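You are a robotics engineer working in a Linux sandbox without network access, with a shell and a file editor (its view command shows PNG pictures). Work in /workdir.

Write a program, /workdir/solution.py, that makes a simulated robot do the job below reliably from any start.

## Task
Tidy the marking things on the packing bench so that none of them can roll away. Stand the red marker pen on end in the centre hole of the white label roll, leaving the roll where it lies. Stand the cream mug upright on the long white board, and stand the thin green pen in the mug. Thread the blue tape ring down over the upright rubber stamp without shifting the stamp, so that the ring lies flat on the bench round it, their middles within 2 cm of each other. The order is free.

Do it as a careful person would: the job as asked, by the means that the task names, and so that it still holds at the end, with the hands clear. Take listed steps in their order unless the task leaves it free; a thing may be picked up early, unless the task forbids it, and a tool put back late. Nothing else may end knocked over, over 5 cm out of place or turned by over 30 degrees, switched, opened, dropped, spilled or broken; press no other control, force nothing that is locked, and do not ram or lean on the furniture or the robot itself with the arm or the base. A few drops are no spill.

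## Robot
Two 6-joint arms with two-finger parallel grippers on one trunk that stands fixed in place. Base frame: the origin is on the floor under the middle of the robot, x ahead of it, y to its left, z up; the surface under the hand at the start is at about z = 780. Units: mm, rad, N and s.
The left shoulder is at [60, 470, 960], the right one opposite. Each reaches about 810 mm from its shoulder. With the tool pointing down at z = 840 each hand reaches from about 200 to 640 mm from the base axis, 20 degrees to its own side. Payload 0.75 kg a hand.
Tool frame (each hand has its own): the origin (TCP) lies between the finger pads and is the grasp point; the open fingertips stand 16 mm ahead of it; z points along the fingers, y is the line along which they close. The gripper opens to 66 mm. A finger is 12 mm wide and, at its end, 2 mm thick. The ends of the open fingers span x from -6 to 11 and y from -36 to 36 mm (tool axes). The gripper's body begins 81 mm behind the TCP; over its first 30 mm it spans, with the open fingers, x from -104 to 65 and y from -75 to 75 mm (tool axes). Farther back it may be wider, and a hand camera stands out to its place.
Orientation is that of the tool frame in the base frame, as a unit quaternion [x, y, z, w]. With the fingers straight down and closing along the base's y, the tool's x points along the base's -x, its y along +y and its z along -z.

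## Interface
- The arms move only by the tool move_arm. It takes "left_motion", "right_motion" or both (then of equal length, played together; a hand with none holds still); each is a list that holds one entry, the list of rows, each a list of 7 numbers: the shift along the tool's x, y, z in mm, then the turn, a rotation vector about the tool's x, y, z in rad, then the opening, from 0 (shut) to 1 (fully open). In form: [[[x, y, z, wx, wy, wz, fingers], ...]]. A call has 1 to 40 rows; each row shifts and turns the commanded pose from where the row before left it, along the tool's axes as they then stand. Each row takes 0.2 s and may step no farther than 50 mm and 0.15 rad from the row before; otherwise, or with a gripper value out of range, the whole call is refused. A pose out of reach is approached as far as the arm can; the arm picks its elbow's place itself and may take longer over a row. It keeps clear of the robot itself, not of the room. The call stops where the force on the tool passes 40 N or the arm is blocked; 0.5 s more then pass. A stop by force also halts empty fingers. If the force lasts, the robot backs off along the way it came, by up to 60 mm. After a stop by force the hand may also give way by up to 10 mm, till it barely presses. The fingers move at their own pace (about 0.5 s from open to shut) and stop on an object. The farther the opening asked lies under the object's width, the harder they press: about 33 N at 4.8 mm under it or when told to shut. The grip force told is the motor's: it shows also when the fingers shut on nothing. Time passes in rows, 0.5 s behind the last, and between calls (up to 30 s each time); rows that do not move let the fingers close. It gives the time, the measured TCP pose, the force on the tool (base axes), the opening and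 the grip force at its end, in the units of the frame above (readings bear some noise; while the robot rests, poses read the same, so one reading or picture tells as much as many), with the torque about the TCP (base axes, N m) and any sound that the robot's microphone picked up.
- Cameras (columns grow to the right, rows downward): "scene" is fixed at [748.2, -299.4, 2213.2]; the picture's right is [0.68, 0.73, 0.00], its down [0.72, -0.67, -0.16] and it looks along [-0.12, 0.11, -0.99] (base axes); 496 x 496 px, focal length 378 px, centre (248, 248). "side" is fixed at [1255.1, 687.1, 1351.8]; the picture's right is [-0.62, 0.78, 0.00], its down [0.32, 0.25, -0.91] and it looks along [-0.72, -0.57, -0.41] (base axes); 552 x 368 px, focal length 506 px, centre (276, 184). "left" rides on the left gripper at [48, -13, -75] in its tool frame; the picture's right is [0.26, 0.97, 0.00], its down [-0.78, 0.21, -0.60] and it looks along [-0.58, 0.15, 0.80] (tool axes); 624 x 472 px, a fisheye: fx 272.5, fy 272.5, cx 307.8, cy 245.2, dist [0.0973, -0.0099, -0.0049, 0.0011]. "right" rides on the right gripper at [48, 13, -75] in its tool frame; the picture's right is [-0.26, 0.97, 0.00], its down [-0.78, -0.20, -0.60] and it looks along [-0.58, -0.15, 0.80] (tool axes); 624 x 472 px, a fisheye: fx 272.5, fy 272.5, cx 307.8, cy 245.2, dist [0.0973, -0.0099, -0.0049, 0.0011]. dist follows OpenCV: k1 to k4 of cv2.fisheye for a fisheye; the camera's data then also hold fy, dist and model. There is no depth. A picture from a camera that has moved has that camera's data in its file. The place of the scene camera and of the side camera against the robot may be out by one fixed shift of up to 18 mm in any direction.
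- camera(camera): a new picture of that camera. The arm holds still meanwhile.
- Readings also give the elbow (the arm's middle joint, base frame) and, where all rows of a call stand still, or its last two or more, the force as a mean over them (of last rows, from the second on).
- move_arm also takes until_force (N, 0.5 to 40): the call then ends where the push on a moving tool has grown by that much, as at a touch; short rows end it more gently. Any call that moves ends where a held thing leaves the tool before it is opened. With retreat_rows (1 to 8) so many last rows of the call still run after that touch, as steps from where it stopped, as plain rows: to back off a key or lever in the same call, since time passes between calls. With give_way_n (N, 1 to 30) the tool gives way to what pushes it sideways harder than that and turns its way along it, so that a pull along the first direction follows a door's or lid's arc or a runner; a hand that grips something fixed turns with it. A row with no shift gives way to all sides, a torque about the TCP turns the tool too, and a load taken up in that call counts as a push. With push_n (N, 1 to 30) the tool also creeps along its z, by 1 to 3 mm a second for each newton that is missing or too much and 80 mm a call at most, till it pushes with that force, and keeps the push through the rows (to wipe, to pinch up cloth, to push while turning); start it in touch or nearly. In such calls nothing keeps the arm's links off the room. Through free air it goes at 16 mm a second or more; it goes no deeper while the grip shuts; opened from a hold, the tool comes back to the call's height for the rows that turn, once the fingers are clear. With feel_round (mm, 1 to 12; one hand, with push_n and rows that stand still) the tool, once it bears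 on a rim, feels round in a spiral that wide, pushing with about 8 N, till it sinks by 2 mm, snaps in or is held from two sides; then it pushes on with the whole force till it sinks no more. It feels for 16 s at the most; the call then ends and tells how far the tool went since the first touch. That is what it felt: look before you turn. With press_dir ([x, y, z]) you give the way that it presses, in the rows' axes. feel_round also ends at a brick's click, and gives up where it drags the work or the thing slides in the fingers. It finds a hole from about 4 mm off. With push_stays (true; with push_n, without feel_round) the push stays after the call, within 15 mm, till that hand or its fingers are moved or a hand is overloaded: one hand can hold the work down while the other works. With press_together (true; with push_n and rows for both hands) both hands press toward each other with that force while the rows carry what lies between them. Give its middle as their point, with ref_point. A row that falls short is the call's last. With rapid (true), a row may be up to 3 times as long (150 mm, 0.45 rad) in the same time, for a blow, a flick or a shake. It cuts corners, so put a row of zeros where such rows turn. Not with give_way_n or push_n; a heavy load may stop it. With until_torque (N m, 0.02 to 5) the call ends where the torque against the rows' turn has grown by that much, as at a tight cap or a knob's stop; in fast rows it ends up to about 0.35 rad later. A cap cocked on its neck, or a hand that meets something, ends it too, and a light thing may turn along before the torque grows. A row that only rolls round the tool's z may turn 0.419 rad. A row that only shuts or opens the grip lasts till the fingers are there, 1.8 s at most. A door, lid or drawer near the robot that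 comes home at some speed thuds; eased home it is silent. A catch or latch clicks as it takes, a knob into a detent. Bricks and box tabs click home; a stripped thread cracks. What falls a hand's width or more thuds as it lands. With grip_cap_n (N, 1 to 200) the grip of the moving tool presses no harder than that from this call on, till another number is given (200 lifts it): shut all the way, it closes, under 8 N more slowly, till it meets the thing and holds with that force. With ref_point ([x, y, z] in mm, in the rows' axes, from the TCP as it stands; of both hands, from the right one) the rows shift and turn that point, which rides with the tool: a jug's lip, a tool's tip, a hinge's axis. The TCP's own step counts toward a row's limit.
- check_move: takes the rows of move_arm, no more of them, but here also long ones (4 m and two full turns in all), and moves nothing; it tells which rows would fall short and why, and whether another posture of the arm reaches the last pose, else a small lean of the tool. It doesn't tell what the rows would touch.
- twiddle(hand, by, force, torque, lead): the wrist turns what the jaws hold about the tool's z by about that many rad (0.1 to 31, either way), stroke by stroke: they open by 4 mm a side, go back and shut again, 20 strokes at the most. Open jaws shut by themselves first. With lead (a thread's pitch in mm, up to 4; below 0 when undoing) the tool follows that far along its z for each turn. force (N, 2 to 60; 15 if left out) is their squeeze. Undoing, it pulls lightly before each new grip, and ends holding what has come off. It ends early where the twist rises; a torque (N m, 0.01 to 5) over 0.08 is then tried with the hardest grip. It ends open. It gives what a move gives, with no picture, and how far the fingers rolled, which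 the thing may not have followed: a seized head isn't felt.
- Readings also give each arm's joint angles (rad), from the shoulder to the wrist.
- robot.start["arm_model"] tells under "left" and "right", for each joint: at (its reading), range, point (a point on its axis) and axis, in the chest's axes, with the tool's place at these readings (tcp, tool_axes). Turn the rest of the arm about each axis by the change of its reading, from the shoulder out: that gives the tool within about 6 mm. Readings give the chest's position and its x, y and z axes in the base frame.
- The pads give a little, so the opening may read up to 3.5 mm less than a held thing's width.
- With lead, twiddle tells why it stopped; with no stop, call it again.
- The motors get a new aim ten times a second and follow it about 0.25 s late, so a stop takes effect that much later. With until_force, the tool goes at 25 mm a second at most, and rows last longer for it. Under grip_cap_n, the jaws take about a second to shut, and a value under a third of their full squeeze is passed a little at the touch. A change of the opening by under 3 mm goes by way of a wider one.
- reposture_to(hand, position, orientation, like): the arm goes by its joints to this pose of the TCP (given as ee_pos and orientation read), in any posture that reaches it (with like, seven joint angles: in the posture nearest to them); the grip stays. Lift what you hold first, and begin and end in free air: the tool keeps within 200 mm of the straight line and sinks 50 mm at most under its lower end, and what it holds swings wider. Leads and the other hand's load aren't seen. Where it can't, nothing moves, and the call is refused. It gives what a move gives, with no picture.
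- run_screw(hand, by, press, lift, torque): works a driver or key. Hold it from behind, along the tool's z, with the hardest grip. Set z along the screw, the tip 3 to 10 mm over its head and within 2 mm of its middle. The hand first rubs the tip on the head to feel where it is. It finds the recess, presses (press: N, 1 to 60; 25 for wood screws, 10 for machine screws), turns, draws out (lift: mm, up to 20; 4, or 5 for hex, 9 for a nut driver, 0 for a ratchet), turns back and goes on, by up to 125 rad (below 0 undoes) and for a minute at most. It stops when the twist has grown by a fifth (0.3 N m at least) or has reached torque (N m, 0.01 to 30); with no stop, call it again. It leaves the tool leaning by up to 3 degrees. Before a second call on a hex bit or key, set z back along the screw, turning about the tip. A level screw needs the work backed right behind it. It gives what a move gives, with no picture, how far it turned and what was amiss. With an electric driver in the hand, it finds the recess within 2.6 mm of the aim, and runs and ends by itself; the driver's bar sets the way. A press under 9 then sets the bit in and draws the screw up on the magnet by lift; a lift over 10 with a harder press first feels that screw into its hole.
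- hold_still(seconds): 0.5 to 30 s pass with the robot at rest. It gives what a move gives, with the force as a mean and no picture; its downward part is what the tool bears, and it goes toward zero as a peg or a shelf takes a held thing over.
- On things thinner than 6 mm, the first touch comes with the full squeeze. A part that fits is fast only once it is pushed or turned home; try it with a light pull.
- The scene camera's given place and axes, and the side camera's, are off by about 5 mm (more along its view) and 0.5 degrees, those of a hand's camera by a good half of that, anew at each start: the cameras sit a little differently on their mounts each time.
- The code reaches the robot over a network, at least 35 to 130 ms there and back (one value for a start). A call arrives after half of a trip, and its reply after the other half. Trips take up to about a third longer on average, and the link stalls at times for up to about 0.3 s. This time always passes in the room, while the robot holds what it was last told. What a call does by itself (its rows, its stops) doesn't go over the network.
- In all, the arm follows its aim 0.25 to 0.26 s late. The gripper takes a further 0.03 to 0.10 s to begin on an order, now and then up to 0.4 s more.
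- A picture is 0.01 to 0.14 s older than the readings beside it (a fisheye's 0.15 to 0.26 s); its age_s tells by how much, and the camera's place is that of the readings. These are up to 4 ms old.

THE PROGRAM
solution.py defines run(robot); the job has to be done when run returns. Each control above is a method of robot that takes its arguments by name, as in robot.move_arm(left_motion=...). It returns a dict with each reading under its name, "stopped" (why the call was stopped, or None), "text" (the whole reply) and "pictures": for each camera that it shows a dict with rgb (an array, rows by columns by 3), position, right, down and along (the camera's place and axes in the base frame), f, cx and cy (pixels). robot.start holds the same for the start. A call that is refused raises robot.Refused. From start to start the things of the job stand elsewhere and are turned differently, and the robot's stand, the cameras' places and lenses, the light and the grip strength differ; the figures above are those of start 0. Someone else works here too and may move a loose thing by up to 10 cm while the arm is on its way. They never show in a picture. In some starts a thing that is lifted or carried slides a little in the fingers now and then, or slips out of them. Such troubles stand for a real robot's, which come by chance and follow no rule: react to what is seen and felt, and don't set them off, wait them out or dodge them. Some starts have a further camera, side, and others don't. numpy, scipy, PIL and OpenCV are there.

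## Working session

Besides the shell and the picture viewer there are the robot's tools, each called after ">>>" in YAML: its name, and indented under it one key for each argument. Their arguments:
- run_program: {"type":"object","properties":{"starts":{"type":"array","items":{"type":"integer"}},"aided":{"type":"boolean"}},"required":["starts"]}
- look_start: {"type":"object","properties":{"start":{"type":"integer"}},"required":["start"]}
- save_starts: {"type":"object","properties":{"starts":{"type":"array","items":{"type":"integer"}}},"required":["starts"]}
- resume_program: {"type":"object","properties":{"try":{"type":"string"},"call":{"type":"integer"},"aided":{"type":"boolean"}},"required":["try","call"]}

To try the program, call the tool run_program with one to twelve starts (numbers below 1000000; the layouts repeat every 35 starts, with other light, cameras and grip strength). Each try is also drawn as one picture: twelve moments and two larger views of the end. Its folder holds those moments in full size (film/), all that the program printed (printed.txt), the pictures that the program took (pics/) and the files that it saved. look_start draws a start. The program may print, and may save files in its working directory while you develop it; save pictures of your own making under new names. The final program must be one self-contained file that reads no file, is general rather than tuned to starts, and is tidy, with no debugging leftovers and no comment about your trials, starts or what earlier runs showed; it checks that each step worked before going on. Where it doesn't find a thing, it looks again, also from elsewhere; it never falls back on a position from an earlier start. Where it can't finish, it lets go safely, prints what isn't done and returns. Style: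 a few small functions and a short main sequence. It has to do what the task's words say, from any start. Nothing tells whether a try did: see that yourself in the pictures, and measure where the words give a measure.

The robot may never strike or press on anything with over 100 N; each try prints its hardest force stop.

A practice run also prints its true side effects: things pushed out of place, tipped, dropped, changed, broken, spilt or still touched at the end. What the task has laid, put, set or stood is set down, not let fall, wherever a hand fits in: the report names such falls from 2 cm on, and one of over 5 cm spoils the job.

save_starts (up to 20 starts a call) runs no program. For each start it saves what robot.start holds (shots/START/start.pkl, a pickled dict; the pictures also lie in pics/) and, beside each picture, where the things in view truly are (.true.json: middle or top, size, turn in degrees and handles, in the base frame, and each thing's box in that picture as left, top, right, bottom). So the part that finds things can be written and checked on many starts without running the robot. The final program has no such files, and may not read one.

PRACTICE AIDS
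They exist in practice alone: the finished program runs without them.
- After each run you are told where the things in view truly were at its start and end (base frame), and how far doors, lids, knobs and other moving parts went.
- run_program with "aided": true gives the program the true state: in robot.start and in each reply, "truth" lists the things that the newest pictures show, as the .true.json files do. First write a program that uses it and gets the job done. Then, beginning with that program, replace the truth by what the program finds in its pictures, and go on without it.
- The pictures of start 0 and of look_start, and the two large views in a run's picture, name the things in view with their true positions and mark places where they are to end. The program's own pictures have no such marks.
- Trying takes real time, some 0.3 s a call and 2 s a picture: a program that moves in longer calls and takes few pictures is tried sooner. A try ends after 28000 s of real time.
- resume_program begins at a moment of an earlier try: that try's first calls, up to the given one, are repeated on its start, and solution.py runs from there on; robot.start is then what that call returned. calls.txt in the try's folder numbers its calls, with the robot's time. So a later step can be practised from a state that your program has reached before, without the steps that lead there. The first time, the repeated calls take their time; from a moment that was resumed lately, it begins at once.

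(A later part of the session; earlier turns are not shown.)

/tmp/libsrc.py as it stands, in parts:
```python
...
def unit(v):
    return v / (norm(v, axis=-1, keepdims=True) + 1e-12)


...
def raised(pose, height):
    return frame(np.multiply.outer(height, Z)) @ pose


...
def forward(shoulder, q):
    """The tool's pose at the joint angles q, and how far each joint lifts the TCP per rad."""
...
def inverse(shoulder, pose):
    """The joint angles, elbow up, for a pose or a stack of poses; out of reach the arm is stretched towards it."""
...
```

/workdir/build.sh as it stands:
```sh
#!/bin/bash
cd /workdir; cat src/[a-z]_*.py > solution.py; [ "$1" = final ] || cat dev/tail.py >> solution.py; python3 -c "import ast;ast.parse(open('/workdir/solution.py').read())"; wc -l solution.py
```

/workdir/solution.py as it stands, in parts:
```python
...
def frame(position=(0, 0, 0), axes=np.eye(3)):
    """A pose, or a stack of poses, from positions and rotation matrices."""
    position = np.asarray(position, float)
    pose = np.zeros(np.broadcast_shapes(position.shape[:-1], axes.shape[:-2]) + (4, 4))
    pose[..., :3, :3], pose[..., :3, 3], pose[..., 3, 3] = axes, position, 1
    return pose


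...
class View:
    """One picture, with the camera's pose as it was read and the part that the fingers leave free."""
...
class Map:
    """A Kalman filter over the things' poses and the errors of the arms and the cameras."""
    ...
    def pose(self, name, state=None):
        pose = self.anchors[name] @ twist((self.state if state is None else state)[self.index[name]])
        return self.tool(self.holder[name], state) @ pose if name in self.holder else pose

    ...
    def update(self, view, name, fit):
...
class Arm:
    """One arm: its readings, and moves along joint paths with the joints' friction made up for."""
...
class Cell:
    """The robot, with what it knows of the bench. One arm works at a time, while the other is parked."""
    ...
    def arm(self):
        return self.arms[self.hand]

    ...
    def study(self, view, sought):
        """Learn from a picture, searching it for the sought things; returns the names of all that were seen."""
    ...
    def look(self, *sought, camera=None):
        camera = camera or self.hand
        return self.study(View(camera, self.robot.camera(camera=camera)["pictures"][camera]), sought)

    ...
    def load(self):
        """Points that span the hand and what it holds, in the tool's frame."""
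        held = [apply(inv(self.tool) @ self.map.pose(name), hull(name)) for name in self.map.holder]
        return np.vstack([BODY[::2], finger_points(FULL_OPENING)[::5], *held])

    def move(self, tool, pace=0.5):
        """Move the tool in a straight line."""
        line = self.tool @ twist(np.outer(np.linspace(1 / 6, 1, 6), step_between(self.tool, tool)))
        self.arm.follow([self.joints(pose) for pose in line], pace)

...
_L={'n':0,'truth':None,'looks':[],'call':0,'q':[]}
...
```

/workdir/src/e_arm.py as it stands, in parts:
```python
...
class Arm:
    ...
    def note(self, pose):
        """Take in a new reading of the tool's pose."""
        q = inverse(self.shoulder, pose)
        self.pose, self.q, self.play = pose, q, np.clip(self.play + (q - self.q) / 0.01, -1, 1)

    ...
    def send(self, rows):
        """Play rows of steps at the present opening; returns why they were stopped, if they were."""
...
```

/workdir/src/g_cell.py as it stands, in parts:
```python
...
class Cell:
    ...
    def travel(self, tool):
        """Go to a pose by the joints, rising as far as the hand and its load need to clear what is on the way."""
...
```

View /workdir/runs/013_start37/film.png

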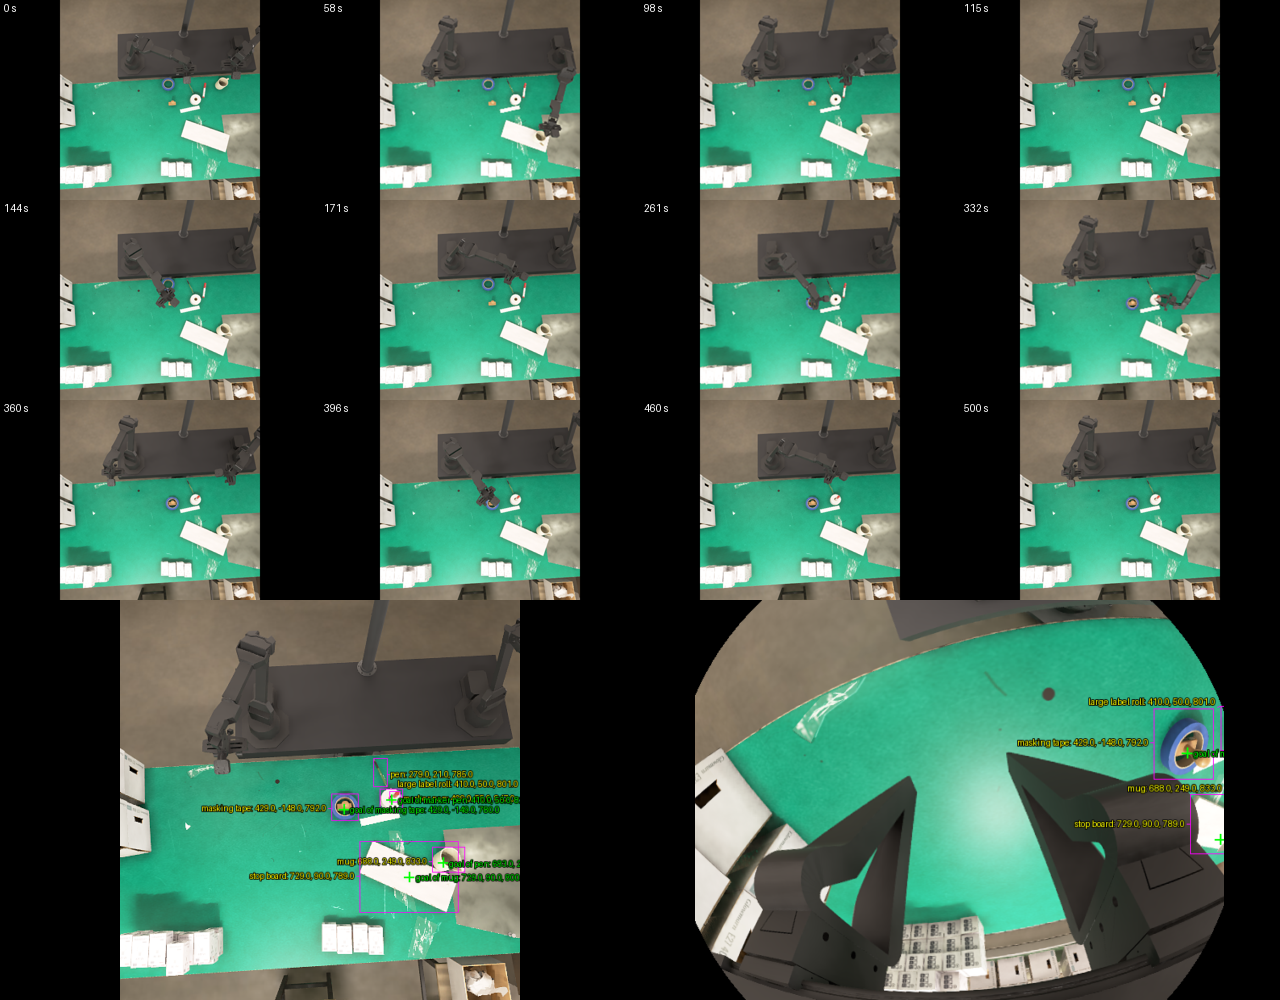

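```bash
cd /workdir; grep -A1 -E '^#(2[0-9]|3[0-2]) t=' runs/013_start9/log.txt | cut -c1-200; echo; python3 dev/log.py 013_start19 0 60 | cut -c1-220
```

```text
#20 t=80.5 l <lambda>/place/lower/travel n=39 p=[663.3, 69.3, 912.8] F=[1.3, -0.7, 2.9] w=5.7 gf=28.1  
#21 LOOK10 left [] 0.5s fing=None | mug* q0.8 [5.4 0.1 1.1] tilt 2/4 | board q1.0 [ 4.4 -0.2 -0.9] tilt 0/0 MISSED 
#22 t=83.0 l place/lower/move n=12 p=[662.2, 70.4, 906.8] F=[-16.5, 10.4, -2.4] w=5.7 gf=27.8 stopped in row 7 (left hand): the force on the tool passed its limit at 40 N (the readings are from after 
#23 t=84.5 l place/lower/move n=12 p=[662.2, 70.4, 903.2] F=[-18.4, 11.4, -3.4] w=5.7 gf=28.1 stopped in row 6 (left hand): the force on the tool passed its limit at 40 N (the readings are from after 
#24 t=86.1 l place/lower/move n=12 p=[663.5, 70.3, 903.8] F=[-12.7, 7.9, -2.1] w=5.7 gf=28.1 stopped in row 6 (left hand): the force on the tool passed its limit at 40 N (the readings are from after t
#25 t=87.7 l place/lower/move n=12 p=[662.2, 70.6, 896.5] F=[-8.7, 5.4, -1.6] w=5.7 gf=28.7 stopped in row 5 (left hand): the force on the tool passed its limit at 40 N (the readings are from after th
While trying to stand the mug on the board: the left arm stopped in row 5 (left hand): the force on the tool passed its limit at 40 N (the readings are from after the stop); the commanded pose is now 
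#26 t=89.2 l empty_hand/rise/move n=8 p=[661.8, 71.0, 893.2] F=[-12.0, 8.2, -3.7] w=5.7 gf=28.1 stopped in row 5 (left hand): the force on the tool passed its limit at 40 N (the readings are from afte
#27 t=91.6 l empty_hand/rise/move n=8 p=[660.5, 72.2, 910.3] F=[-20.6, 13.7, -4.0] w=5.7 gf=27.3 stopped in row 8 (left hand): the force on the tool passed its limit at 40 N (the readings are from aft
#28 t=93.1 l empty_hand/rise/move n=7 p=[660.1, 72.0, 907.7] F=[-19.8, 13.6, -3.8] w=5.7 gf=27.8 stopped in row 5 (left hand): the force on the tool passed its limit at 40 N (the readings are from aft
#29 t=94.5 l empty_hand/rise/move n=7 p=[661.0, 72.3, 907.8] F=[-3.5, 2.5, -0.3] w=5.7 gf=27.9 stopped in row 5 (left hand): the force on the tool passed its limit at 40 N (the readings are from after
#30 t=96.1 l <genexpr>/attempt/<lambda>/empty_hand n=5 p=[661.6, 71.6, 892.9] F=[5.6, -2.7, 2.3] w=5.7 gf=27.9  
#31 t=97.2 l <genexpr>/attempt/<lambda>/empty_hand/let_go/grip n=2 p=[662.0, 72.1, 889.5] F=[-7.0, 4.9, -0.4] w=27.8 gf=0.1  
#32 t=99.6 l let_go/rise/move n=9 p=[662.3, 73.1, 951.3] F=[-6.3, 3.2, -7.2] w=27.8 gf=0.0  
     miss [-0.1  0.6  7.1] [ -4. -12.   6.] offs [ -0.   0. -18.   4.  14.  -6.] q [-0.58  0.97  0.56 -0.03  0.83  0.03]

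#0 LOOK0 scene ['tape', 'roll', 'stamp', 'marker', 'mug', 'board', 'pen'] fNone mug q0.98 [6. 1.9 0.5] tilt 0/0|board q0.99 [4.3 2.6 0.] tilt 0/0
#0 LOOK1 left ['tape', 'roll', 'stamp', 'marker', 'mug', 'board', 'pen'] f1.0 mug q0.9 [-0.4 -3.5 0.5] tilt 0/0|board q1.0 [-0.3 -0.9 0.] tilt 0/0 MISSED ['tape', 'stamp', 'pen']
#0 LOOK2 right ['tape', 'roll', 'stamp', 'marker', 'mug', 'board', 'pen'] f1.0 board q1.0 [1.1 -0.5 0.] tilt 0/0MISSED ['roll', 'mug']
#1 r look_at/use/park/travel p[268,-559,1036] F[10,-4,7] w=66.0 
#2 l prepare/insp/travel p[424,505,1056] F[-13,-1,-7] w=66.0 
#3 LOOK3 left ['mug'] f1.0 mug q0.82 [0.1 -1. 0.5] tilt 0/0 
PLAN left board 4.5 lean -45 [-0.35 0.26 2.14 0.68 1.29 -2.5] grip [-6. -35. 94.] -> [669. 113. 890.] -45 [-0.6 0.95 0.81 0.43 0.68 -0.62] 1.5s
PLAN none right board 0.0s
#4 l pick/approach/travel p[360,452,950] F[3,-2,6] w=36.1 
#5 LOOK4 left [] f1.0 mug q0.89 [-1.3 0.4 0.6] tilt 0/0 
#6 l approach/settle/move p[348,488,904] F[2,-1,6] w=36.1  miss [1.8 -0.2 0.6]
#7 LOOK5 left [] f1.0 
#8 l pick/approach/move p[345,489,939] F[-1,1,-10] w=36.1  miss [-2.9 -0.1 -3.2]
#9 l prepare/insp/travel p[353,516,1057] F[1,-1,-7] w=36.1 
#10 LOOK6 left ['mug'] f0.92 mug q0.95 [-6.7 1.2 0.7] tilt 0/0
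PLAN left board 3.94 lean -45 [0.31 0.43 1.84 -0.55 1.48 2.54] grip [-28. -23. 94.] -> [635. 55. 890.] -45 [-0.55 0.96 0.79 -0.41 0.68 0.58] 1.5s
PLAN none right board 0.0s
#11 l pick/approach/travel p[416,498,948] F[-14,-6,0] w=36.1 
#12 LOOK7 left [] f0.7 mug q0.89 [-7.7 1.5 0.7] tilt 0/0|board q0.97 [-6.7 4.9 0.] tilt 0/0
#13 l approach/settle/move p[404,470,911] F[3,3,6] w=36.1  miss [2.8 3.1 3.8]
#14 LOOK8 left [] f0.7 mug q0.97 [-8.2 1.8 0.8] tilt 0/0|board q0.96 [-6.9 5.3 -0.] tilt 0/0
#15 l approach/settle/move p[401,468,906] F[10,5,0] w=36.1  miss [0.2 -0.7 0.2]
#16 l pick/approach/move p[400,467,872] F[3,1,5] w=36.1  miss [-1.2 -1.5 -1.4]
#17 LOOK9 left [] fNone mug q0.97 [-7.9 1.6 0.9] tilt 1/0|board q0.91 [-6.7 5.1 -0.] tilt 0/0 
#18 l pick/grip p[401,467,872] F[2,0,6] w=6.8 
#19 l pick/rise/move p[400,468,894] F[0,-1,-11] w=6.8  miss [-1.7 0.4 -7.6]
#20 LOOK10 left [] fNone mug* q0.95 [-8.3 2.3 0.9] tilt 4/3|board q0.94 [-6.8 5.2 -0.] tilt 0/0 
PLAN left board 2.82 lean -46 [0.33 0.42 1.79 -0.58 1.54 2.48] grip [-24. -25. 91.] -> [629. 60. 887.] -43 [-0.55 0.95 0.8 -0.39 0.72 0.58] 0.0s
#21 l place/lower/travel p[634,58,928] F[7,-3,3] w=6.8 
#22 LOOK11 left [] fNone mug* q0.88 [-4.7 6. 3.2] tilt 0/3|board q1.0 [-6.6 5.2 -0.1] tilt 0/0 
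#23 l place/lower/move p[635,56,914] F[1,-1,3] w=6.8  miss [0.2 -0.1 -0.]
#24 LOOK12 left [] f0.58 mug* q0.88 [-4.5 5.4 3.] tilt 1/3|board q0.98 [-6.7 5.2 -0.1] tilt 0/0 
#25 l place/lower/move p[638,56,894] F[7,-4,6] w=6.6  miss [2.9 -0.5 8.7]
#26 LOOK13 left [] fNone mug* q0.82 [-5. 6.2 2.3] tilt 2/1|board q1.0 [-6.6 5.1 -0.1] tilt 0/0 
#27 l place/let_go/grip p[636,57,891] F[6,-3,4] w=27.7 
#28 l let_go/rise/move p[633,58,943] F[-3,2,-9] w=27.7  miss [-2.7 1.2 -7.9]
#29 l insp/travel p[605,181,1023] F[26,-10,5] w=27.7 
#30 LOOK14 left [] f0.98 mug q0.89 [-5.7 5.2 1.6] tilt 2/0|board q0.98 [-6.8 5.3 -0.] tilt 0/0 
DONE? mug True
#31 l prepare/insp/travel p[296,7,993] F[3,-5,6] w=27.7 
#32 LOOK15 left ['pen'] f0.95 pen q1.0 [-3.3 2.9 -0.1] tilt 90/0 
PLAN left mug 1.14 lean 15 [-0.92 0.88 1.09 -0.24 1.3 -1.02] grip [-9. 0. -44.] -> [647. 86. 919.] -76 [-0.76 0.91 1.1 1.72 0.7 -2.] 1.1s
PLAN none right mug 0.1s
#33 l pick/approach/travel p[357,24,879] F[-6,6,4] w=33.7 
#34 LOOK16 left [] f0.97 mug q0.78 [-6.4 5.4 1.1] tilt 2/0|pen q0.85 [-3.9 2.9 -0.1] tilt 90/0 
#35 l approach/settle/move p[347,18,829] F[4,-4,6] w=33.7  miss [3.3 -0.6 2.9]
#36 LOOK17 left [] f0.95 pen q0.76 [-4. 2.8 -0.1] tilt 90/0 
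#37 l approach/settle/move p[344,20,823] F[7,-7,3] w=33.7  miss [-0.8 1.1 -3.7]
#38 l pick/approach/move p[344,19,798] F[-6,9,6] w=33.7  miss [-0.2 0. 3.3]
#39 LOOK18 left [] f0.77 pen q0.8 [-3.9 2.8 -0.1] tilt 90/0 
#40 l pick/grip p[344,18,798] F[-11,14,4] w=11.0 
#41 l pick/rise/move p[343,18,820] F[1,0,-9] w=11.0  miss [-1.4 -0.4 -5.5]
#42 LOOK19 left [] fNone pen* q0.83 [-4.7 3.6 -0.1] tilt 90/6 
PLAN left mug 0.44 lean 16 [-0.91 0.86 1.05 -0.27 1.34 -1.05] grip [-11. -1. -44.] -> [645. 87. 918.] -76 [-0.77 0.91 1.12 1.73 0.71 -2.03] 0.0s
#43 l place/lower/travel p[651,88,1043] F[3,-5,5] w=11.0 
#44 LOOK20 left [] fNone pen* q0.8 [-6.6 2.3 -3.4] tilt 176/94 
#45 LOOK21 scene [] fNone mug q0.83 [-6.4 4.9 0.9] tilt 2/0MISSED ['pen']
#46 l place/lower/move p[651,85,1022] F[-10,8,1] w=11.0  miss [-0.1 -0. -3.8]
#47 LOOK22 left [] fNone pen* q0.77 [-6.4 2.4 -4.1] tilt 178/91 
#48 l place/lower/move p[653,85,968] F[2,-3,4] w=11.0  miss [1. -0.8 3.4]
#49 LOOK23 left [] f0.62 mug q0.98 [-6.4 4.9 0.8] tilt 1/0|pen* q0.9 [-4.1 3.2 -1.9] tilt 177/90 
#50 l place/lower/move p[651,85,918] F[3,-3,6] w=11.0  miss [1.2 -0.3 3.9]
#51 LOOK24 left [] f0.67 mug q0.88 [-6.7 4.9 0.8] tilt 1/0MISSED ['pen']
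#52 l place/let_go/grip p[651,86,915] F[2,-4,4] w=31.9 
#53 l let_go/rise/move p[650,86,955] F[3,-3,-8] w=31.9  miss [-1.4 1. -6.6]
#54 l insp/travel p[544,109,1095] F[-1,1,-7] w=31.9 
#55 LOOK25 left [] f0.98 mug q0.84 [-8.7 1.8 1.4] tilt 1/0|pen q0.84 [-11.1 1.2 1.] tilt 167/69 
DONE? pen True
#56 l look_at/use/park/travel p[280,558,1048] F[12,4,6] w=31.9 
#57 r prepare/insp/travel p[356,-213,989] F[-10,-11,-3] w=66.0 
#58 LOOK26 right ['tape'] f0.98 tape q0.99 [-4.7 2.3 0.5] tilt 0/0|stamp q0.97 [-4.9 2.3 -0.1] tilt 0/0
PLAN none left stamp 0.0s
PLAN right stamp 1.07 lean 0 [0.66 0.36 2.03 -0. 0.75 -0.74] grip [2. 2. 21.] -> [381. -126. 801.] 0 [0.82 0.62 1.54 0. 0.98 -0.75] 1.7s
#59 r pick/approach/travel p[355,-244,884] F[12,9,-3] w=29.9 
#60 LOOK27 right [] f1.0 tape q0.99 [-4.4 2.2 0.5] tilt 0/0|stamp q0.96 [-4.7 2.5 -0.1] tilt 0/0 
```

```bash
cd /workdir; python3 dev/log.py 013_start7 24 110 | cut -c1-200; ls dev; cat dev/ed.py dev/rl.py
```

```text
#24 l prepare/insp/travel p[350,62,978] F[3,-5,6] w=27.8 
#25 LOOK12 left ['pen'] f0.98 mug q0.75 [5.5 -11.3 -1.6] tilt 2/0|pen q0.98 [5.5 -4.3 -0.1] tilt 90/0 
PLAN left mug 1.51 lean -15 [-1.02 0.48 1.86 0.11 0.55 -0.31] grip [-11. 0. -46.] -> [729. 327. 920.] 77 [-0.42 0.89 1.16 1.71 0.81 1.12] 0.7s
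PLAN none right mug 0.0s
#26 l pick/approach/travel p[299,106,879] F[10,-12,-2] w=33.8 
#27 LOOK13 left [] f1.0 mug q0.81 [5.4 -11.3 -1.3] tilt 2/0|pen q0.86 [5.4 -4.3 -0.1] tilt 90/0 
#28 l approach/settle/move p[309,99,825] F[-7,11,5] w=33.8  miss [-1.3 2.9 -1.8]
#29 LOOK14 left [] f1.0 mug q0.89 [5.3 -11.2 -1.2] tilt 2/0|pen q0.91 [5.5 -4.6 -0.1] tilt 90/0 
#30 l approach/settle/move p[311,94,827] F[-7,13,1] w=33.8  miss [0.7 -1.2 0.]
#31 l pick/approach/move p[312,93,797] F[3,-3,8] w=33.8  miss [0.9 -2.1 1.4]
#32 LOOK15 left [] f1.0 pen q0.91 [5.5 -4.7 -0.2] tilt 90/0 
#33 l pick/grip p[310,92,797] F[-5,4,6] w=10.6 
#34 l pick/rise/move p[309,95,822] F[0,2,-10] w=0.0  miss [-0.9 3. -2.4]
#35 LOOK16 left [] fNone mug q0.94 [5.2 -10.9 -1.1] tilt 2/0MISSED ['pen']
While trying to stand the pen in the mug: the pen is not in the hand
#36 l empty_hand/let_go/grip p[309,94,823] F[-2,4,-2] w=32.0 
#37 l let_go/rise/move p[308,96,923] F[-1,1,-8] w=32.0  miss [-0.4 0.7 0.2]
DONE? pen False
#38 l prepare/insp/travel p[369,94,994] F[-7,7,0] w=32.0 
#39 LOOK17 left ['pen'] f0.97 mug q0.66 [4.5 -10.7 -1.] tilt 2/0|pen q1.0 [4.2 -3.3 -1.] tilt 90/36 
PLAN left mug 1.53 lean -15 [-1.02 0.47 1.89 0.11 0.53 -0.32] grip [-11. 0. -46.] -> [728. 327. 921.] 77 [-0.42 0.89 1.16 1.71 0.82 1.12] 0.8s
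PLAN none right mug 0.0s
#40 l pick/approach/travel p[299,108,881] F[9,-13,-2] w=34.0 
#41 LOOK18 left [] f1.0 mug q0.72 [4.5 -10.6 -1.] tilt 2/0|pen q0.95 [4.5 -4.3 -1.1] tilt 90/36 
#42 l approach/settle/move p[306,100,827] F[-7,11,2] w=34.0  miss [-1.2 1.1 -0.4]
#43 LOOK19 left [] f1.0 mug q0.86 [4.5 -10.7 -0.9] tilt 2/0|pen q0.98 [4.8 -4.7 -1.1] tilt 90/36 
#44 l pick/approach/move p[308,97,797] F[-1,-2,10] w=33.8  miss [0. -0.5 2.1]
#45 LOOK20 left [] f1.0 pen q0.86 [5. -4.9 -1.1] tilt 90/36 
#46 l pick/grip p[309,97,797] F[1,-2,9] w=9.0 
#47 l pick/rise/move p[309,98,820] F[-2,2,-10] w=9.0  miss [0.7 1. -5.3]
#48 LOOK21 left [] f0.65 mug q0.94 [4.5 -10.5 -0.8] tilt 2/0 MISSED ['pen']
PLAN left mug 0.36 lean -13 [-1.01 0.42 1.86 0.1 0.65 -0.29] grip [-13. -0. -45.] -> [726. 327. 920.] 77 [-0.43 0.88 1.17 1.71 0.82 1.12] 0.0s
#49 l place/lower/travel p[723,340,1040] F[-8,2,2] w=9.0 
#50 LOOK22 left [] fNone MISSED ['pen']
#51 LOOK23 scene [] fNone mug q0.67 [4.7 -9.9 -0.8] tilt 2/0MISSED ['pen']
#52 l place/lower/move p[725,339,1035] F[5,-3,5] w=9.0  miss [1.2 0.1 3.8]
#53 LOOK24 left [] fNone mug q0.69 [4.7 -10. -0.8] tilt 2/0 MISSED ['pen']
#54 l place/lower/move p[724,338,974] F[5,-1,4] w=9.0  miss [-0.4 -0.2 0.1]
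#55 LOOK25 left [] f0.6 MISSED ['pen']
#56 l place/lower/move p[726,336,924] F[2,-1,4] w=9.0  miss [0.1 -1.6 -1.2]
#57 LOOK26 left [] f0.6 MISSED ['pen']
#58 l place/let_go/grip p[725,337,922] F[-7,5,3] w=32.0 
#59 l let_go/rise/move p[722,339,965] F[2,-1,-8] w=32.0  miss [-1.7 1.2 -1.2]
#60 l insp/travel p[620,370,1075] F[2,-2,0] w=32.0 
#61 LOOK27 left [] f0.97 mug q0.79 [3.6 -16.3 -0.8] tilt 2/0|pen q0.7 [25.1 27.1 12.1] tilt 178/121 
DONE? pen True
#62 l look_at/use/park/travel p[258,564,1048] F[10,5,5] w=32.0 
#63 r prepare/insp/travel p[367,-221,989] F[-12,-12,-6] w=66.0 
#64 LOOK28 right ['tape'] f1.0 tape q0.98 [-3.8 -8.7 0.7] tilt 0/0|stamp q1.0 [-0.6 -8.2 0.] tilt 0/0
PLAN none left stamp 0.0s
PLAN right stamp 1.13 lean 0 [0.58 0.34 2.06 -0. 0.74 -0.55] grip [2. 2. 21.] -> [355. -59. 801.] 0 [0.95 0.72 1.35 0. 1.07 -0.61] 2.0s
#65 r pick/approach/travel p[363,-259,889] F[12,10,-2] w=29.9 
#66 LOOK29 right [] f0.95 tape q1.0 [-3.8 -8.2 0.7] tilt 0/0
#67 r approach/settle/move p[364,-259,835] F[3,1,7] w=29.9  miss [1.8 1.7 0.3]
#68 LOOK30 right [] f0.8 
#69 r pick/approach/move p[360,-263,870] F[1,-2,-10] w=29.9  miss [-2.1 -2.2 -2.7]
#70 r prepare/insp/travel p[359,-224,982] F[0,0,-10] w=29.9 
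#71 LOOK31 right ['tape'] f0.83 tape q0.95 [-2. -6.6 0.6] tilt 0/0|stamp q0.97 [-0.4 -7.6 0.] tilt 0/0
PLAN none left stamp 0.0s
PLAN right stamp 1.1 lean 0 [0.84 0.39 1.98 0. 0.77 -0.29] grip [0. 3. 21.] -> [356. -59. 801.] 0 [0.95 0.72 1.35 0. 1.07 -0.61] 2.5s
#72 r pick/approach/travel p[313,-174,894] F[2,2,6] w=29.9 
#73 LOOK32 right [] f0.97 tape q0.99 [-2.1 -6.9 0.7] tilt 0/0|stamp q1.0 [-0.6 -7.6 -0.] tilt 0/0
#74 r approach/settle/move p[311,-173,835] F[2,1,7] w=29.9  miss [-0.9 1.9 0.4]
#75 LOOK33 right [] f0.6 tape q1.0 [-2.4 -7.2 0.8] tilt 0/0|stamp q0.95 [-0.8 -7.6 -0.2] tilt 0/0
#76 r pick/approach/move p[311,-174,802] F[2,2,6] w=29.9  miss [-0.9 0.3 -0.6]
#77 LOOK34 right [] fNone tape q1.0 [-2.3 -7. 0.8] tilt 0/0|stamp q0.95 [-0.7 -7.5 -0.2] tilt 0/0 
#78 r pick/grip p[311,-175,801] F[2,5,9] w=52.4 
#79 r pick/rise/move p[310,-177,824] F[-1,0,-11] w=52.4  miss [-1.3 -2.6 -5.3]
#80 LOOK35 right [] f0.63 tape* q1.0 [-2.6 -7.5 0.3] tilt 1/0|stamp q0.96 [-0.9 -7.6 -0.2] tilt 0/0
PLAN right stamp 1.15 lean -2 [0.86 0.34 1.96 0.02 0.82 -0.37] grip [-0. 2. 20.] -> [355. -59. 800.] 0 [0.95 0.72 1.36 0. 1.06 -0.61] 0.1s
#81 r place/lower/travel p[353,-49,906] F[-7,-10,1] w=52.4 
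#82 LOOK36 right [] f0.87 tape* q1.0 [-1.2 -7.1 -0.1] tilt 0/0|stamp q0.92 [-1. -7.4 -0.2] tilt 0/0
#83 r place/lower/move p[355,-44,894] F[2,3,6] w=52.7  miss [2.4 2.5 2.5]
#84 LOOK37 right [] f0.87 tape* q0.99 [-0.7 -7.1 -0.3] tilt 1/1|stamp q0.92 [-1. -7.4 -0.2] tilt 0/0
#85 r lower/settle/move p[353,-46,890] F[4,2,3] w=52.7  miss [-0.1 0.4 -1.7]
#86 r place/lower/move p[353,-46,830] F[2,3,5] w=52.7  miss [-0.2 0.4 1.7]
#87 LOOK38 right [] fNone tape* q1.0 [-1.2 -7.1 -0.2] tilt 0/0|stamp q1.0 [-1. -7.5 -0.2] tilt 0/0
#88 r place/lower/move p[351,-48,808] F[-2,-4,4] w=52.7  miss [-1.9 -1.6 -1.1]
#89 LOOK39 right [] fNone tape* q1.0 [-1.1 -7.7 0.6] tilt 1/0|stamp q0.93 [-1.1 -7.5 -0.2] tilt 0/0
#90 r place/lower/move p[353,-45,802] F[-6,-9,7] w=52.9  miss [-0.1 1.4 2.6]
#91 LOOK40 right [] fNone tape* q1.0 [-1.1 -7.5 1.1] tilt 0/0|stamp q0.89 [-1.1 -7.5 -0.2] tilt 0/0
#92 r place/let_go/grip p[353,-45,801] F[-8,-11,4] w=45.8 
#93 r let_go/rise/move p[353,-45,894] F[1,1,-9] w=45.8  miss [0.4 0.3 -6.7]
#94 r insp/travel p[357,-111,985] F[14,15,2] w=45.8 
#95 LOOK41 right [] f1.0 tape q1.0 [-1.4 -7.4 0.8] tilt 0/0|stamp q0.94 [-1.2 -7.5 -0.2] tilt 0/0
DONE? tape True
#96 r look_at/use/park/travel p[280,-558,1040] F[11,-3,3] w=45.8 
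#97 l prepare/insp/travel p[393,266,977] F[-13,10,-4] w=32.0 
#98 LOOK42 left ['marker'] f0.92 roll q0.97 [1.8 -8.5 -0.6] tilt 0/0|marker q0.88 [4.9 -8.3 -0.3] tilt 90/0
PLAN left roll 1.16 lean 20 [-0.59 0.26 2.3 0.56 0.33 2.08] grip [-7. 0. 13.] -> [460. 121. 860.] -70 [-0.36 0.75 1.59 -1.44 1.2 2.29] 0.5s
PLAN none right roll 0.0s
#99 l pick/approach/travel p[362,310,880] F[10,-8,-3] w=41.9 
#100 LOOK43 left [] f1.0 roll q0.96 [1.6 -8.8 -0.5] tilt 0/0|marker q0.95 [4.6 -8.6 -0.3] tilt 90/0 
#101 l approach/settle/move p[374,306,827] F[0,-1,6] w=41.9  miss [-1. -2.3 -0.4]
#102 LOOK44 left [] f0.73 roll q1.0 [1.5 -8.9 -0.5] tilt 0/0|marker q0.97 [4.5 -8.6 -0.3] tilt 90/0 
#103 l approach/settle/move p[376,308,827] F[9,-8,-5] w=41.9  miss [1. 0.4 0.2]
#104 l pick/approach/move p[375,308,795] F[2,-1,8] w=41.9  miss [-0.7 -0.2 -0.2]
#105 LOOK45 left [] fNone marker q0.98 [4.5 -8.7 -0.3] tilt 90/0 
#106 l pick/grip p[375,309,795] F[-3,3,8] w=15.6 
#107 l pick/rise/move p[372,308,820] F[-3,2,-11] w=15.6  miss [-1.7 -0.5 -2.9]
#108 LOOK46 left [] fNone roll q1.0 [1.4 -8.9 -0.5] tilt 0/0|marker* q1.0 [4.6 -9. -0.4] tilt 88/4 
PLAN left roll 0.33 lean 18 [-0.59 0.18 2.28 0.44 0.46 2.22] grip [-6. -0. 14.] -> [459. 120. 861.] -69 [-0.37 0.74 1.6 -1.42 1.18 2.27] 0.0s
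#109 l place/lower/travel p[457,126,933] F[4,0,5] w=15.6 
#110 LOOK47 left [] f0.63 marker* q0.95 [3.4 -8.5 -1.7] tilt 0/89 
dbg.py
dims.py
ed.py
errm.py
fing.py
fing2.py
fit_003_start0.pkl
fit_003_start35.pkl
fr.py
fr2.py
fr3.py
kin.py
lib.py
log.py
mont.py
pen.py
ra.py
rl.py
rq.py
shape.py
summ.py
sysid.py
t_diag.py
t_far.py
t_plan.py
t_start.py
tail.py
views.pkl
vis0.py
def sub(f,a,b,n=1):
    f='/workdir/src/'+[x for x in __import__('os').listdir('/workdir/src') if x.startswith(f+'_')][0]
    s=open(f).read();assert s.count(a)>=1,(f,a);open(f,'w').write(s.replace(a,b) if n==0 else s.replace(a,b,n))
"""rl.py RUN i j k ... : replay looks offline and draw them"""
from lib import *
def load(run):
    return pickle.load(open(glob.glob(f'/workdir/runs/{run}')[0]+'/looks.pkl','rb'))
def cell_of(s):
    s=copy.deepcopy(s);c=Cell.__new__(Cell);c.arms={}
    for h,d in s['arms'].items():
        a=Arm.__new__(Arm);vars(a).update(d);c.arms[h]=a
    c.map=Map(c.arms);vars(c.map).update(s['map'])
    return c,View(s['camera'],s['picture'])
def terr(M,n,truth):
    P=M.pose(n);t=[t for t in truth or [] if t['name']==TN[n]]
    c=apply(P,{'mug':[18.5,0,47.5],'tape':[0,0,12.5],'roll':[0,0,21],'stamp':[0,0,39],'board':[0,0,8]}.get(n,[0,0,0]))[0]
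    return np.round(c-t[0]['centre'],1) if t else None
if __name__=='__main__':
    ims=[];labs=[]
    for a in sys.argv[1:]:
        if '_' in a: L=load(a);continue
        s=L[int(a)];c,v=cell_of(s);seen=c.study(v,s['sought'])
        print(a,s['call'],s['camera'],s['sought'],'was',s['seen'],'now',{n:terr(c.map,n,s['truth']) for n in seen})
        ims.append(draw(c.map,v));labs.append(f"{a} {' '.join(seen)}")
    mont(ims,'/workdir/view/a.png',min(3,len(ims)),1 if len(ims)>2 else 1.5,labs)
```

```bash
cd /workdir; cat > dev/mkres.sh <<'EOF'
#!/bin/bash
# mkres.sh RUN LOOK  < body   : solution.py that resumes from a saved look (cell c, robot)
cd /workdir; ./build.sh >/dev/null
cat >> solution.py <<EOT

def _run(robot):
    s=_pk.load(open('/workdir/runs/$1/looks.pkl','rb'))[$2]
    c=Cell.__new__(Cell);c.arms={};c.robot=robot
    for h,d in s['arms'].items():
        a=Arm.__new__(Arm);vars(a).update(d);a.robot=robot;c.arms[h]=a
    c.map=Map(c.arms);vars(c.map).update(s['map']);c.hand=s['camera'] if s['camera']!='scene' else 'left'
    _L['truth']=s['truth'];_L['call']=s['call']
    c.study(View(s['camera'],s['picture']),s['sought'])
EOT
sed 's/^/    /' >> solution.py
EOF
chmod +x dev/mkres.sh; dev/mkres.sh 013_start14 7 <<'EOF'
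def tr():
    t=[t for t in _L['truth'] if t['name']=='mug'][0]
    _print(np.round(inv(c.arm.pose)@np.r_[t['centre'],1],1)[:3],t.get('tilt'),c.arm.width,c.arm.pose[:3,3].round())
tr()
robot.hold_still(seconds=10);c.look();tr()
T=c.tool
for k in range(4):
    c.move(frame([20*(k+1),-10*(k+1),5])@T,0.7);c.look();tr()
for k in range(3):
    c.move(frame([0,0,15])@c.tool,0.7);c.look();tr()
EOF
```

```text
(no output)
```

>>> resume_program:
  try: "013_start14"
  call: 12
  aided: true

```text
start 14: the program ran to its end; ended at 80 s after 16 calls; force stops 0; side effects: mug is still touched; picture: runs/014_start14/film.png
truly, at the start (base frame, mm): marker pen middle [300.0, 304.0, 789.0], turned 62.0 degrees; large label roll middle [409.0, 59.0, 801.0], turned 95.0 degrees; mug middle [468.0, 381.0, 827.0], turned -153.0 degrees; stop board middle [645.0, 138.0, 789.0], turned 177.0 degrees; pen middle [297.0, -48.0, 785.0], turned 71.0 degrees; masking tape middle [266.0, -299.0, 792.0], turned -28.0 degrees; packing bench top top [550.0, -390.0, 780.0], turned -90.0 degrees; rubber stamp middle [407.0, -131.0, 819.0], turned -90.0 degrees; backing paper strip middle [485.0, 50.0, 780.0], its own corners [[457.0, 132.0, 780.0], [484.0, -36.0, 781.0], [513.0, -32.0, 781.0], [487.0, 136.0, 780.0]], 100% lying open
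truly, at the end (base frame, mm): marker pen middle [300.0, 304.0, 789.0], turned 62.0 degrees; large label roll middle [409.0, 59.0, 801.0], turned 95.0 degrees; mug middle [543.0, 349.0, 891.0], turned -153.0 degrees; stop board middle [645.0, 138.0, 789.0], turned 177.0 degrees; pen middle [297.0, -48.0, 785.0], turned 71.0 degrees; masking tape middle [266.0, -299.0, 792.0], turned -28.0 degrees; packing bench top top [550.0, -390.0, 780.0], turned -90.0 degrees; backing paper strip middle [485.0, 50.0, 780.0], its own corners [[457.0, 132.0, 780.0], [484.0, -36.0, 781.0], [513.0, -32.0, 781.0], [487.0, 136.0, 780.0]], 100% lying open
[ 8.6 31.1 44. ] 2 5.6 [447. 411. 888.]
[ 8.6 30.9 43.6] 2 5.6 [449. 410. 891.]
[ 8.7 30.4 43.5] 1 5.6 [469. 405. 900.]
[ 8.  30.8 43.7] 2 5.6 [490. 392. 896.]
[ 8.4 29.7 44.2] 2 5.6 [509. 383. 896.]
[ 8.3 29.7 44. ] 3 5.6 [529. 372. 894.]
[ 8.2 29.9 44.4] 2 5.6 [529. 373. 905.]
[ 8.  29.1 43.6] 2 5.6 [529. 375. 919.]
[ 7.9 29.2 44.3] 2 5.6 [528. 377. 934.]
picks None
```

```bash
cd /workdir; dev/mkres.sh 013_start9 9 <<'EOF'
def tr():
    t=[t for t in _L['truth'] if t['name']=='mug'][0]
    _print(np.round(inv(c.arm.pose)@np.r_[t['centre'],1],1)[:3],t.get('tilt'),c.arm.width,c.arm.pose[:3,3].round(),c.arm.q)
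tr()
A=c.arm
far=raised(forward(A.shoulder,np.array([-0.57,1.01,0.7,-0.09,0.62,0.11]))[0],30)
d=unit((far[:3,3]-A.shoulder)*[1,1,0])
near=frame(-90*d)@far
c.travel(near);c.look();tr()
def rep(T):
    r=robot.reposture_to(hand='left',position=T[:3,3].tolist(),orientation=Rotation.from_matrix(T[:3,:3]).as_quat().tolist(),like=np.insert(inverse(A.shoulder,T),2,0).tolist())
    _print(T[:3,3].round(),r['text'][:700].replace('\n',' | '))
rep(far);c.look();tr()
rep(near);c.look();tr()
EOF
```

```text
(no output)
```

>>> resume_program:
  try: "013_start9"
  call: 19
  aided: true

```text
start 9: the program ran to its end; ended at 85 s after 6 calls; force stops 0; side effects: mug is still touched; picture: runs/015_start9/film.png
truly, at the start (base frame, mm): marker pen middle [339.0, 114.0, 789.0], turned -87.0 degrees; large label roll middle [410.0, 100.0, 801.0], turned -90.0 degrees; mug middle [275.0, 420.0, 827.0], turned 167.0 degrees; stop board middle [732.0, 127.0, 789.0], turned 150.0 degrees; pen middle [255.0, -4.0, 785.0], turned 87.0 degrees; masking tape middle [304.0, -269.0, 792.0], turned 167.0 degrees; packing bench top top [550.0, -390.0, 780.0], turned -90.0 degrees; rubber stamp middle [414.0, -161.0, 819.0], turned -90.0 degrees; backing paper strip middle [485.0, 50.0, 780.0], its own corners [[457.0, 132.0, 780.0], [484.0, -36.0, 781.0], [513.0, -32.0, 781.0], [487.0, 136.0, 780.0]], 100% lying open
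truly, at the end (base frame, mm): marker pen middle [339.0, 114.0, 789.0], turned -87.0 degrees; large label roll middle [410.0, 100.0, 801.0], turned -90.0 degrees; mug middle [625.0, 151.0, 833.0], turned 14.0 degrees; stop board middle [732.0, 127.0, 789.0], turned 150.0 degrees; pen middle [255.0, -4.0, 785.0], turned 87.0 degrees; masking tape middle [304.0, -269.0, 792.0], turned 167.0 degrees; packing bench top top [550.0, -390.0, 780.0], turned -90.0 degrees; backing paper strip middle [485.0, 50.0, 780.0], its own corners [[457.0, 132.0, 780.0], [484.0, -36.0, 781.0], [513.0, -32.0, 781.0], [487.0, 136.0, 780.0]], 100% lying open; rubber stamp middle [414.0, -161.0, 819.0], turned -90.0 degrees; bulb box flap middle [914.0, -21.0, 804.0], turned to 0.0 degrees (shut 0.0, open 150.0); bulb box flap middle [901.0, -78.0, 804.0], turned to 0.0 degrees (shut 0.0, open 150.0); bulb box flap middle [903.0, -139.0, 804.0], turned to 0.0 degrees (shut 0.0, open 150.0); bulb box middle [962.0, -23.0, 807.0], turned -93.0 degrees; bulb box middle [949.0, -80.0, 807.0], turned -93.0 degrees; bulb box flap middle [892.0, -196.0, 804.0], turned to 0.0 degrees (shut 0.0, open 150.0)
truly, parts that move: bulb box flap turns from 0 (shut) to 150 (open) degrees: 0 at the start, 0 to 0 on the way, 0 at the end; bulb box flap turns from 0 (shut) to 150 (open) degrees: 0 at the start, 0 to 0 on the way, 0 at the end; bulb box flap turns from 0 (shut) to 150 (open) degrees: 0 at the start, 0 to 0 on the way, 0 at the end; bulb box flap turns from 0 (shut) to 150 (open) degrees: 0 at the start, 0 to 0 on the way, 0 at the end
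[26.9 51.1 43.2] 3 5.9 [377. 428. 898.] [-0.43  0.48  1.73  0.5   1.72 -2.7 ]
[24.6 48.7 38.1] 4 5.7 [589. 118. 909.] [-0.57  0.62  1.36 -0.14  0.4   0.12]
[667.  69. 920.] time_s: 82.6 | left_ee_pos: [662.2, 69.1, 900.1] | left_orientation: [0.285, 0.881, -0.127, 0.356] | left_contact_force: [-27.3, 17.4, -2.2] | left_wrist_torque: [-0.21, 0.07, 0.01] | left_grip_width: 5.9 | left_grasp_force: 27.8 | left_joint angles: [0.571, 1.005, 0.0, 0.658, 0.089, 0.707, -0.098] | left_elbow: [300.1, 316.0, 1070.0] | right_ee_pos: [268.0, -555.3, 1036.2] | right_orientation: [0.007, 1.0, 0.022, 0.003] | right_contact_force: [0.9, 0.0, 0.2] | right_wrist_torque: [0.0, 0.04, -0.06] | right_grip_width: 65.9 | right_grasp_force: 0.1 | right_joint angles: [-0.428, -0.433, 0.0, 2.075, 0.044, 1.513, -0.419] | right_elbow: [-4.9, -439.9, 1257.1] | chest position: [0.1, 0.1, 959.9] | chest axes: [[1.0, 0.0, -0.0001]
[24.  47.9 38. ] 3 5.7 [663.  70. 899.] [-0.57  1.01  0.66 -0.09  0.7   0.1 ]
[592. 118. 920.] time_s: 84.7 | left_ee_pos: [586.5, 119.4, 878.2] | left_orientation: [0.285, 0.888, -0.121, 0.341] | left_contact_force: [19.2, -13.2, -8.5] | left_wrist_torque: [0.16, 0.4, -0.03] | left_grip_width: 5.4 | left_grasp_force: 28.1 | left_joint angles: [0.569, 0.658, 0.0, 1.382, 0.159, 0.368, -0.18] | left_elbow: [254.1, 345.8, 1161.0] | right_ee_pos: [268.0, -555.3, 1036.3] | right_orientation: [0.007, 1.0, 0.022, 0.003] | right_contact_force: [2.1, -0.8, -0.3] | right_wrist_torque: [-0.01, 0.04, 0.0] | right_grip_width: 65.9 | right_grasp_force: 0.1 | right_joint angles: [-0.428, -0.433, 0.0, 2.075, 0.044, 1.513, -0.419] | right_elbow: [-4.9, -439.9, 1257.1] | chest position: [-0.0, 0.1, 959.9] | chest axes: [[1.0, 0.0, -0.000
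[20.1 48.6 40.7] 1 5.7 [587. 120. 878.] [-0.57  0.66  1.38 -0.16  0.36  0.18]
picks None
```

```bash
cd /workdir; dev/mkres.sh 013_start9 9 <<'EOF'
A=c.arm
far=raised(forward(A.shoulder,np.array([-0.57,1.01,0.7,-0.09,0.62,0.11]))[0],60)
d=unit((far[:3,3]-A.shoulder)*[1,1,0])
near=frame(-90*d)@far
c.travel(raised(near,20));c.move(near)
def st(w): _print(w,A.pose[:3,3].round(1),'cmd-q',((A.command-A.q)*1e3).round(),'q',A.q)
def rep(q):
    T=forward(A.shoulder,q)[0]
    r=robot.reposture_to(hand='left',position=T[:3,3].tolist(),orientation=Rotation.from_matrix(T[:3,:3]).as_quat().tolist())
    A.command=q;A.note(frame(r['left_ee_pos'],Rotation.from_quat(r['left_orientation']).as_matrix()))
    _print('   ',r['time_s'],r['stopped'],r['left_contact_force'],r['text'].split('chest axes')[1][70:])
st('lowered');_print(A.offset*1e3)
rep(A.command);st('same')
A.send(np.zeros((2,6)));st('rows0')
rep(A.command+[0,.05,0.02,0,0,0]);st('down')
rep(A.command+[0.05,0,0,0,0,0]);st('swing')
A.send(np.zeros((2,6)));st('rows0')
rep(inverse(A.shoulder,far)+A.command-A.q);st('far')
A.send(np.zeros((2,6)));st('rows0')
rep(A.command+[0,-.07,-0.02,0,0,0]);st('up')
rep(A.command+[0,.07,0.02,0,0,0]);st('down')
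EOF
```

```text
(no output)
```

>>> resume_program:
  try: "013_start9"
  call: 19
  aided: true

```text
start 9: the program ran to its end; ended at 90 s after 11 calls; force stops 0; side effects: mug is still touched; picture: runs/016_start9/film.png
truly, at the start (base frame, mm): marker pen middle [339.0, 114.0, 789.0], turned -87.0 degrees; large label roll middle [410.0, 100.0, 801.0], turned -90.0 degrees; mug middle [275.0, 420.0, 827.0], turned 167.0 degrees; stop board middle [732.0, 127.0, 789.0], turned 150.0 degrees; pen middle [255.0, -4.0, 785.0], turned 87.0 degrees; masking tape middle [304.0, -269.0, 792.0], turned 167.0 degrees; packing bench top top [550.0, -390.0, 780.0], turned -90.0 degrees; rubber stamp middle [414.0, -161.0, 819.0], turned -90.0 degrees; backing paper strip middle [485.0, 50.0, 780.0], its own corners [[457.0, 132.0, 780.0], [484.0, -36.0, 781.0], [513.0, -32.0, 781.0], [487.0, 136.0, 780.0]], 100% lying open
truly, at the end (base frame, mm): marker pen middle [339.0, 114.0, 789.0], turned -87.0 degrees; large label roll middle [410.0, 100.0, 801.0], turned -90.0 degrees; mug middle [709.0, 100.0, 896.0], turned 13.0 degrees; stop board middle [732.0, 127.0, 789.0], turned 150.0 degrees; pen middle [255.0, -4.0, 785.0], turned 87.0 degrees; masking tape middle [304.0, -269.0, 792.0], turned 167.0 degrees; packing bench top top [550.0, -390.0, 780.0], turned -90.0 degrees; backing paper strip middle [485.0, 50.0, 780.0], its own corners [[457.0, 132.0, 780.0], [484.0, -36.0, 781.0], [513.0, -32.0, 781.0], [487.0, 136.0, 780.0]], 100% lying open; bulb box flap middle [914.0, -21.0, 804.0], turned to 0.0 degrees (shut 0.0, open 150.0); bulb box flap middle [901.0, -78.0, 804.0], turned to 0.0 degrees (shut 0.0, open 150.0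); bulb box flap middle [903.0, -139.0, 804.0], turned to 0.0 degrees (shut 0.0, open 150.0); bulb box middle [962.0, -23.0, 807.0], turned -93.0 degrees; bulb box middle [949.0, -80.0, 807.0], turned -93.0 degrees; rubber stamp middle [414.0, -161.0, 819.0], turned -90.0 degrees; bulb box flap middle [892.0, -196.0, 804.0], turned to 0.0 degrees (shut 0.0, open 150.0); bulb box middle [951.0, -141.0, 807.0], turned -94.0 degrees
truly, parts that move: bulb box flap turns from 0 (shut) to 150 (open) degrees: 0 at the start, 0 to 0 on the way, 0 at the end; bulb box flap turns from 0 (shut) to 150 (open) degrees: 0 at the start, 0 to 0 on the way, 0 at the end; bulb box flap turns from 0 (shut) to 150 (open) degrees: 0 at the start, 0 to 0 on the way, 0 at the end; bulb box flap turns from 0 (shut) to 150 (open) degrees: 0 at the start, 0 to 0 on the way, 0 at the end
lowered [592.1 114.7 944.6] cmd-q [ -0.   1.   2.   2. -14.  12.] q [-0.57  0.58  1.31 -0.12  0.47  0.08]
[  1.34 -19.49  -2.28   2.54 -12.68  11.4 ]
    82.3 None [2.4, -0.3, 3.5] 
same [591.5 114.8 934.6] cmd-q [  0. -13.  -3.   3.  -7.   8.] q [-0.57  0.59  1.32 -0.12  0.46  0.09]
rows0 [591.1 115.1 933.1] cmd-q [  0. -13.  -6.   5.  -5.   5.] q [-0.57  0.59  1.32 -0.12  0.46  0.09]
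    84.0 None [-4.2, 2.7, 0.3] 
down [585.7 119.2 894.4] cmd-q [  0. -13.  -2.  -4.  -7.  12.] q [-0.57  0.64  1.34 -0.12  0.46  0.08]
    84.8 None [-1.2, 1.4, 2.2] 
swing [601.3 144.5 893.2] cmd-q [  4. -15.  -3.  -7.  -7.  12.] q [-0.53  0.64  1.34 -0.11  0.46  0.08]
rows0 [601.4 144.9 892.8] cmd-q [  4. -16.  -1. -13. -11.  19.] q [-0.53  0.64  1.34 -0.11  0.46  0.08]
    87.4 None [-29.1, 19.2, -6.5] 
far [667.6  71.  944. ] cmd-q [ -3. -21.  -7.   5. -12.   5.] q [-0.56  0.99  0.55 -0.09  0.8   0.1 ]
rows0 [667.7  70.8 944.4] cmd-q [ -3. -23.  -2.   4. -15.   5.] q [-0.56  0.99  0.55 -0.09  0.8   0.1 ]
    89.2 None [27.7, -18.0, -10.7] 
up [669.3  69.6 948. ] cmd-q [ -1. -93. -18.  -1.  -5.   8.] q [-0.56  0.99  0.54 -0.08  0.79  0.1 ]
    90.1 None [9.7, -6.2, 1.6] 
down [668.   70.1 943.1] cmd-q [ -1. -21. -12.  -0.  -2.   2.] q [-0.57  0.99  0.56 -0.09  0.79  0.1 ]
picks None
```

```bash
cd /workdir; grep -l -E "left the tool|slipped|not in the hand" runs/*/log.txt runs/*/printed.txt; grep -h -B2 -E "left the tool|slipped|not in the hand" runs/*/log.txt | cut -c1-200; ls runs; ls runs/013_start14 runs/013_start14/film | head -40; grep -h sound runs/*/log.txt | cut -c1-250 | head
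```

```text
runs/007_start9/log.txt
runs/011_start9/log.txt
runs/013_start14/log.txt
runs/013_start7/log.txt
runs/007_start9/printed.txt
runs/011_start9/printed.txt
runs/013_start14/printed.txt
runs/013_start7/printed.txt
     miss [-0.5 -0.  -3.4] [ -2.  -1. -11.] offs [  4. -14.  -1.  13.  -4.  -6.] q [ 0.31  0.27  2.21 -0.86  1.46  2.48]
#13 LOOK7 left [] 1.0s fing=None | tape q0.77 [ 5.9 -2.9  0.6] tilt 0/0 | roll q0.92 [ 5.3 -1.9 -0.3] tilt 0/0 | marker q0.68 [ 6.6 -0.3 -0.4] tilt 90/0 | board q0.96 [ 6.8 -2.1 -0.9] tilt 0/0 MISSED 
While trying to stand the mug on the board: the mug is not in the hand
--
#131 LOOK53 right [] 0.2s fing=0.9 |  MISSED 
#132 t=293.2 r <genexpr>/attempt/<lambda>/pick/grip n=2 p=[534.4, -371.2, 1341.7] F=[-16.7, 2.1, -11.8] w=0.0 gf=13.7  
While trying to stand the marker in the roll: the marker is not in the hand
--
#12 LOOK7 left [] 0.5s fing=None | marker q0.87 [ 1.2 -0.9 -0.3] tilt 90/0 | mug* q0.94 [ 0.7 -1.1  0.3] tilt 3/2 | board q0.96 [ 3.1 -2.6 -1. ] tilt 0/0 MISSED 
PLAN left board 0.35 lean -30 [ 0.04  0.45  1.62 -0.4   1.43  2.36] grip [ 20. -30.  91.] -> [630. 229. 887.] -28 [-0.33  0.74  1.1  -0.3   0.89  0.66] 0.0s
#13 t=57.6 l <lambda>/place/lower/travel n=20 p=[604.9, 267.9, 955.8] F=[4.3, -1.3, -5.8] w=0.0 gf=18.8 stopped in row 18 (left hand): the held thing left the tool; the commanded pose is now the measu
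While trying to stand the mug on the board: the left arm stopped in row 18 (left hand): the held thing left the tool; the commanded pose is now the measured one
--
     miss [-0.9  3.  -2.4] [-1.  9. -3.] offs [ 1. -9. -5. -4. -2.  5.] q [-1.01  0.42  1.84  0.11  0.68 -0.31]
#35 LOOK16 left [] 0.4s fing=None | tape q1.0 [ 4.1 -7.   0.6] tilt 0/0 | mug q0.94 [  5.2 -10.9  -1.1] tilt 2/0 | board q1.0 [ 7.3 -7.3 -1.1] tilt 0/0 MISSED ['pen']
While trying to stand the pen in the mug: the pen is not in the hand
002_start0
003_start0
003_start35
004_start0
004_start10
005_start2
005_start9
006_start0
006_start10
007_start1
007_start11
007_start2
007_start3
007_start4
007_start9
008_start10
008_start11
009_start0
009_start10
010_start10
010_start12
011_start17
011_start19
011_start2
011_start9
012_start9
013_start14
013_start19
013_start37
013_start5
013_start7
013_start9
014_start14
015_start9
016_start9
runs/013_start14:
calls.txt
film
film.png
log.txt
looks.pkl
pics
printed.txt
solution.py

runs/013_start14/film:
00_0s.png
01_70s.png
02_119s.png
03_159s.png
04_220s.png
05_309s.png
06_370s.png
07_419s.png
08_453s.png
09_480s.png
10_515s.png
11_534s.png
```

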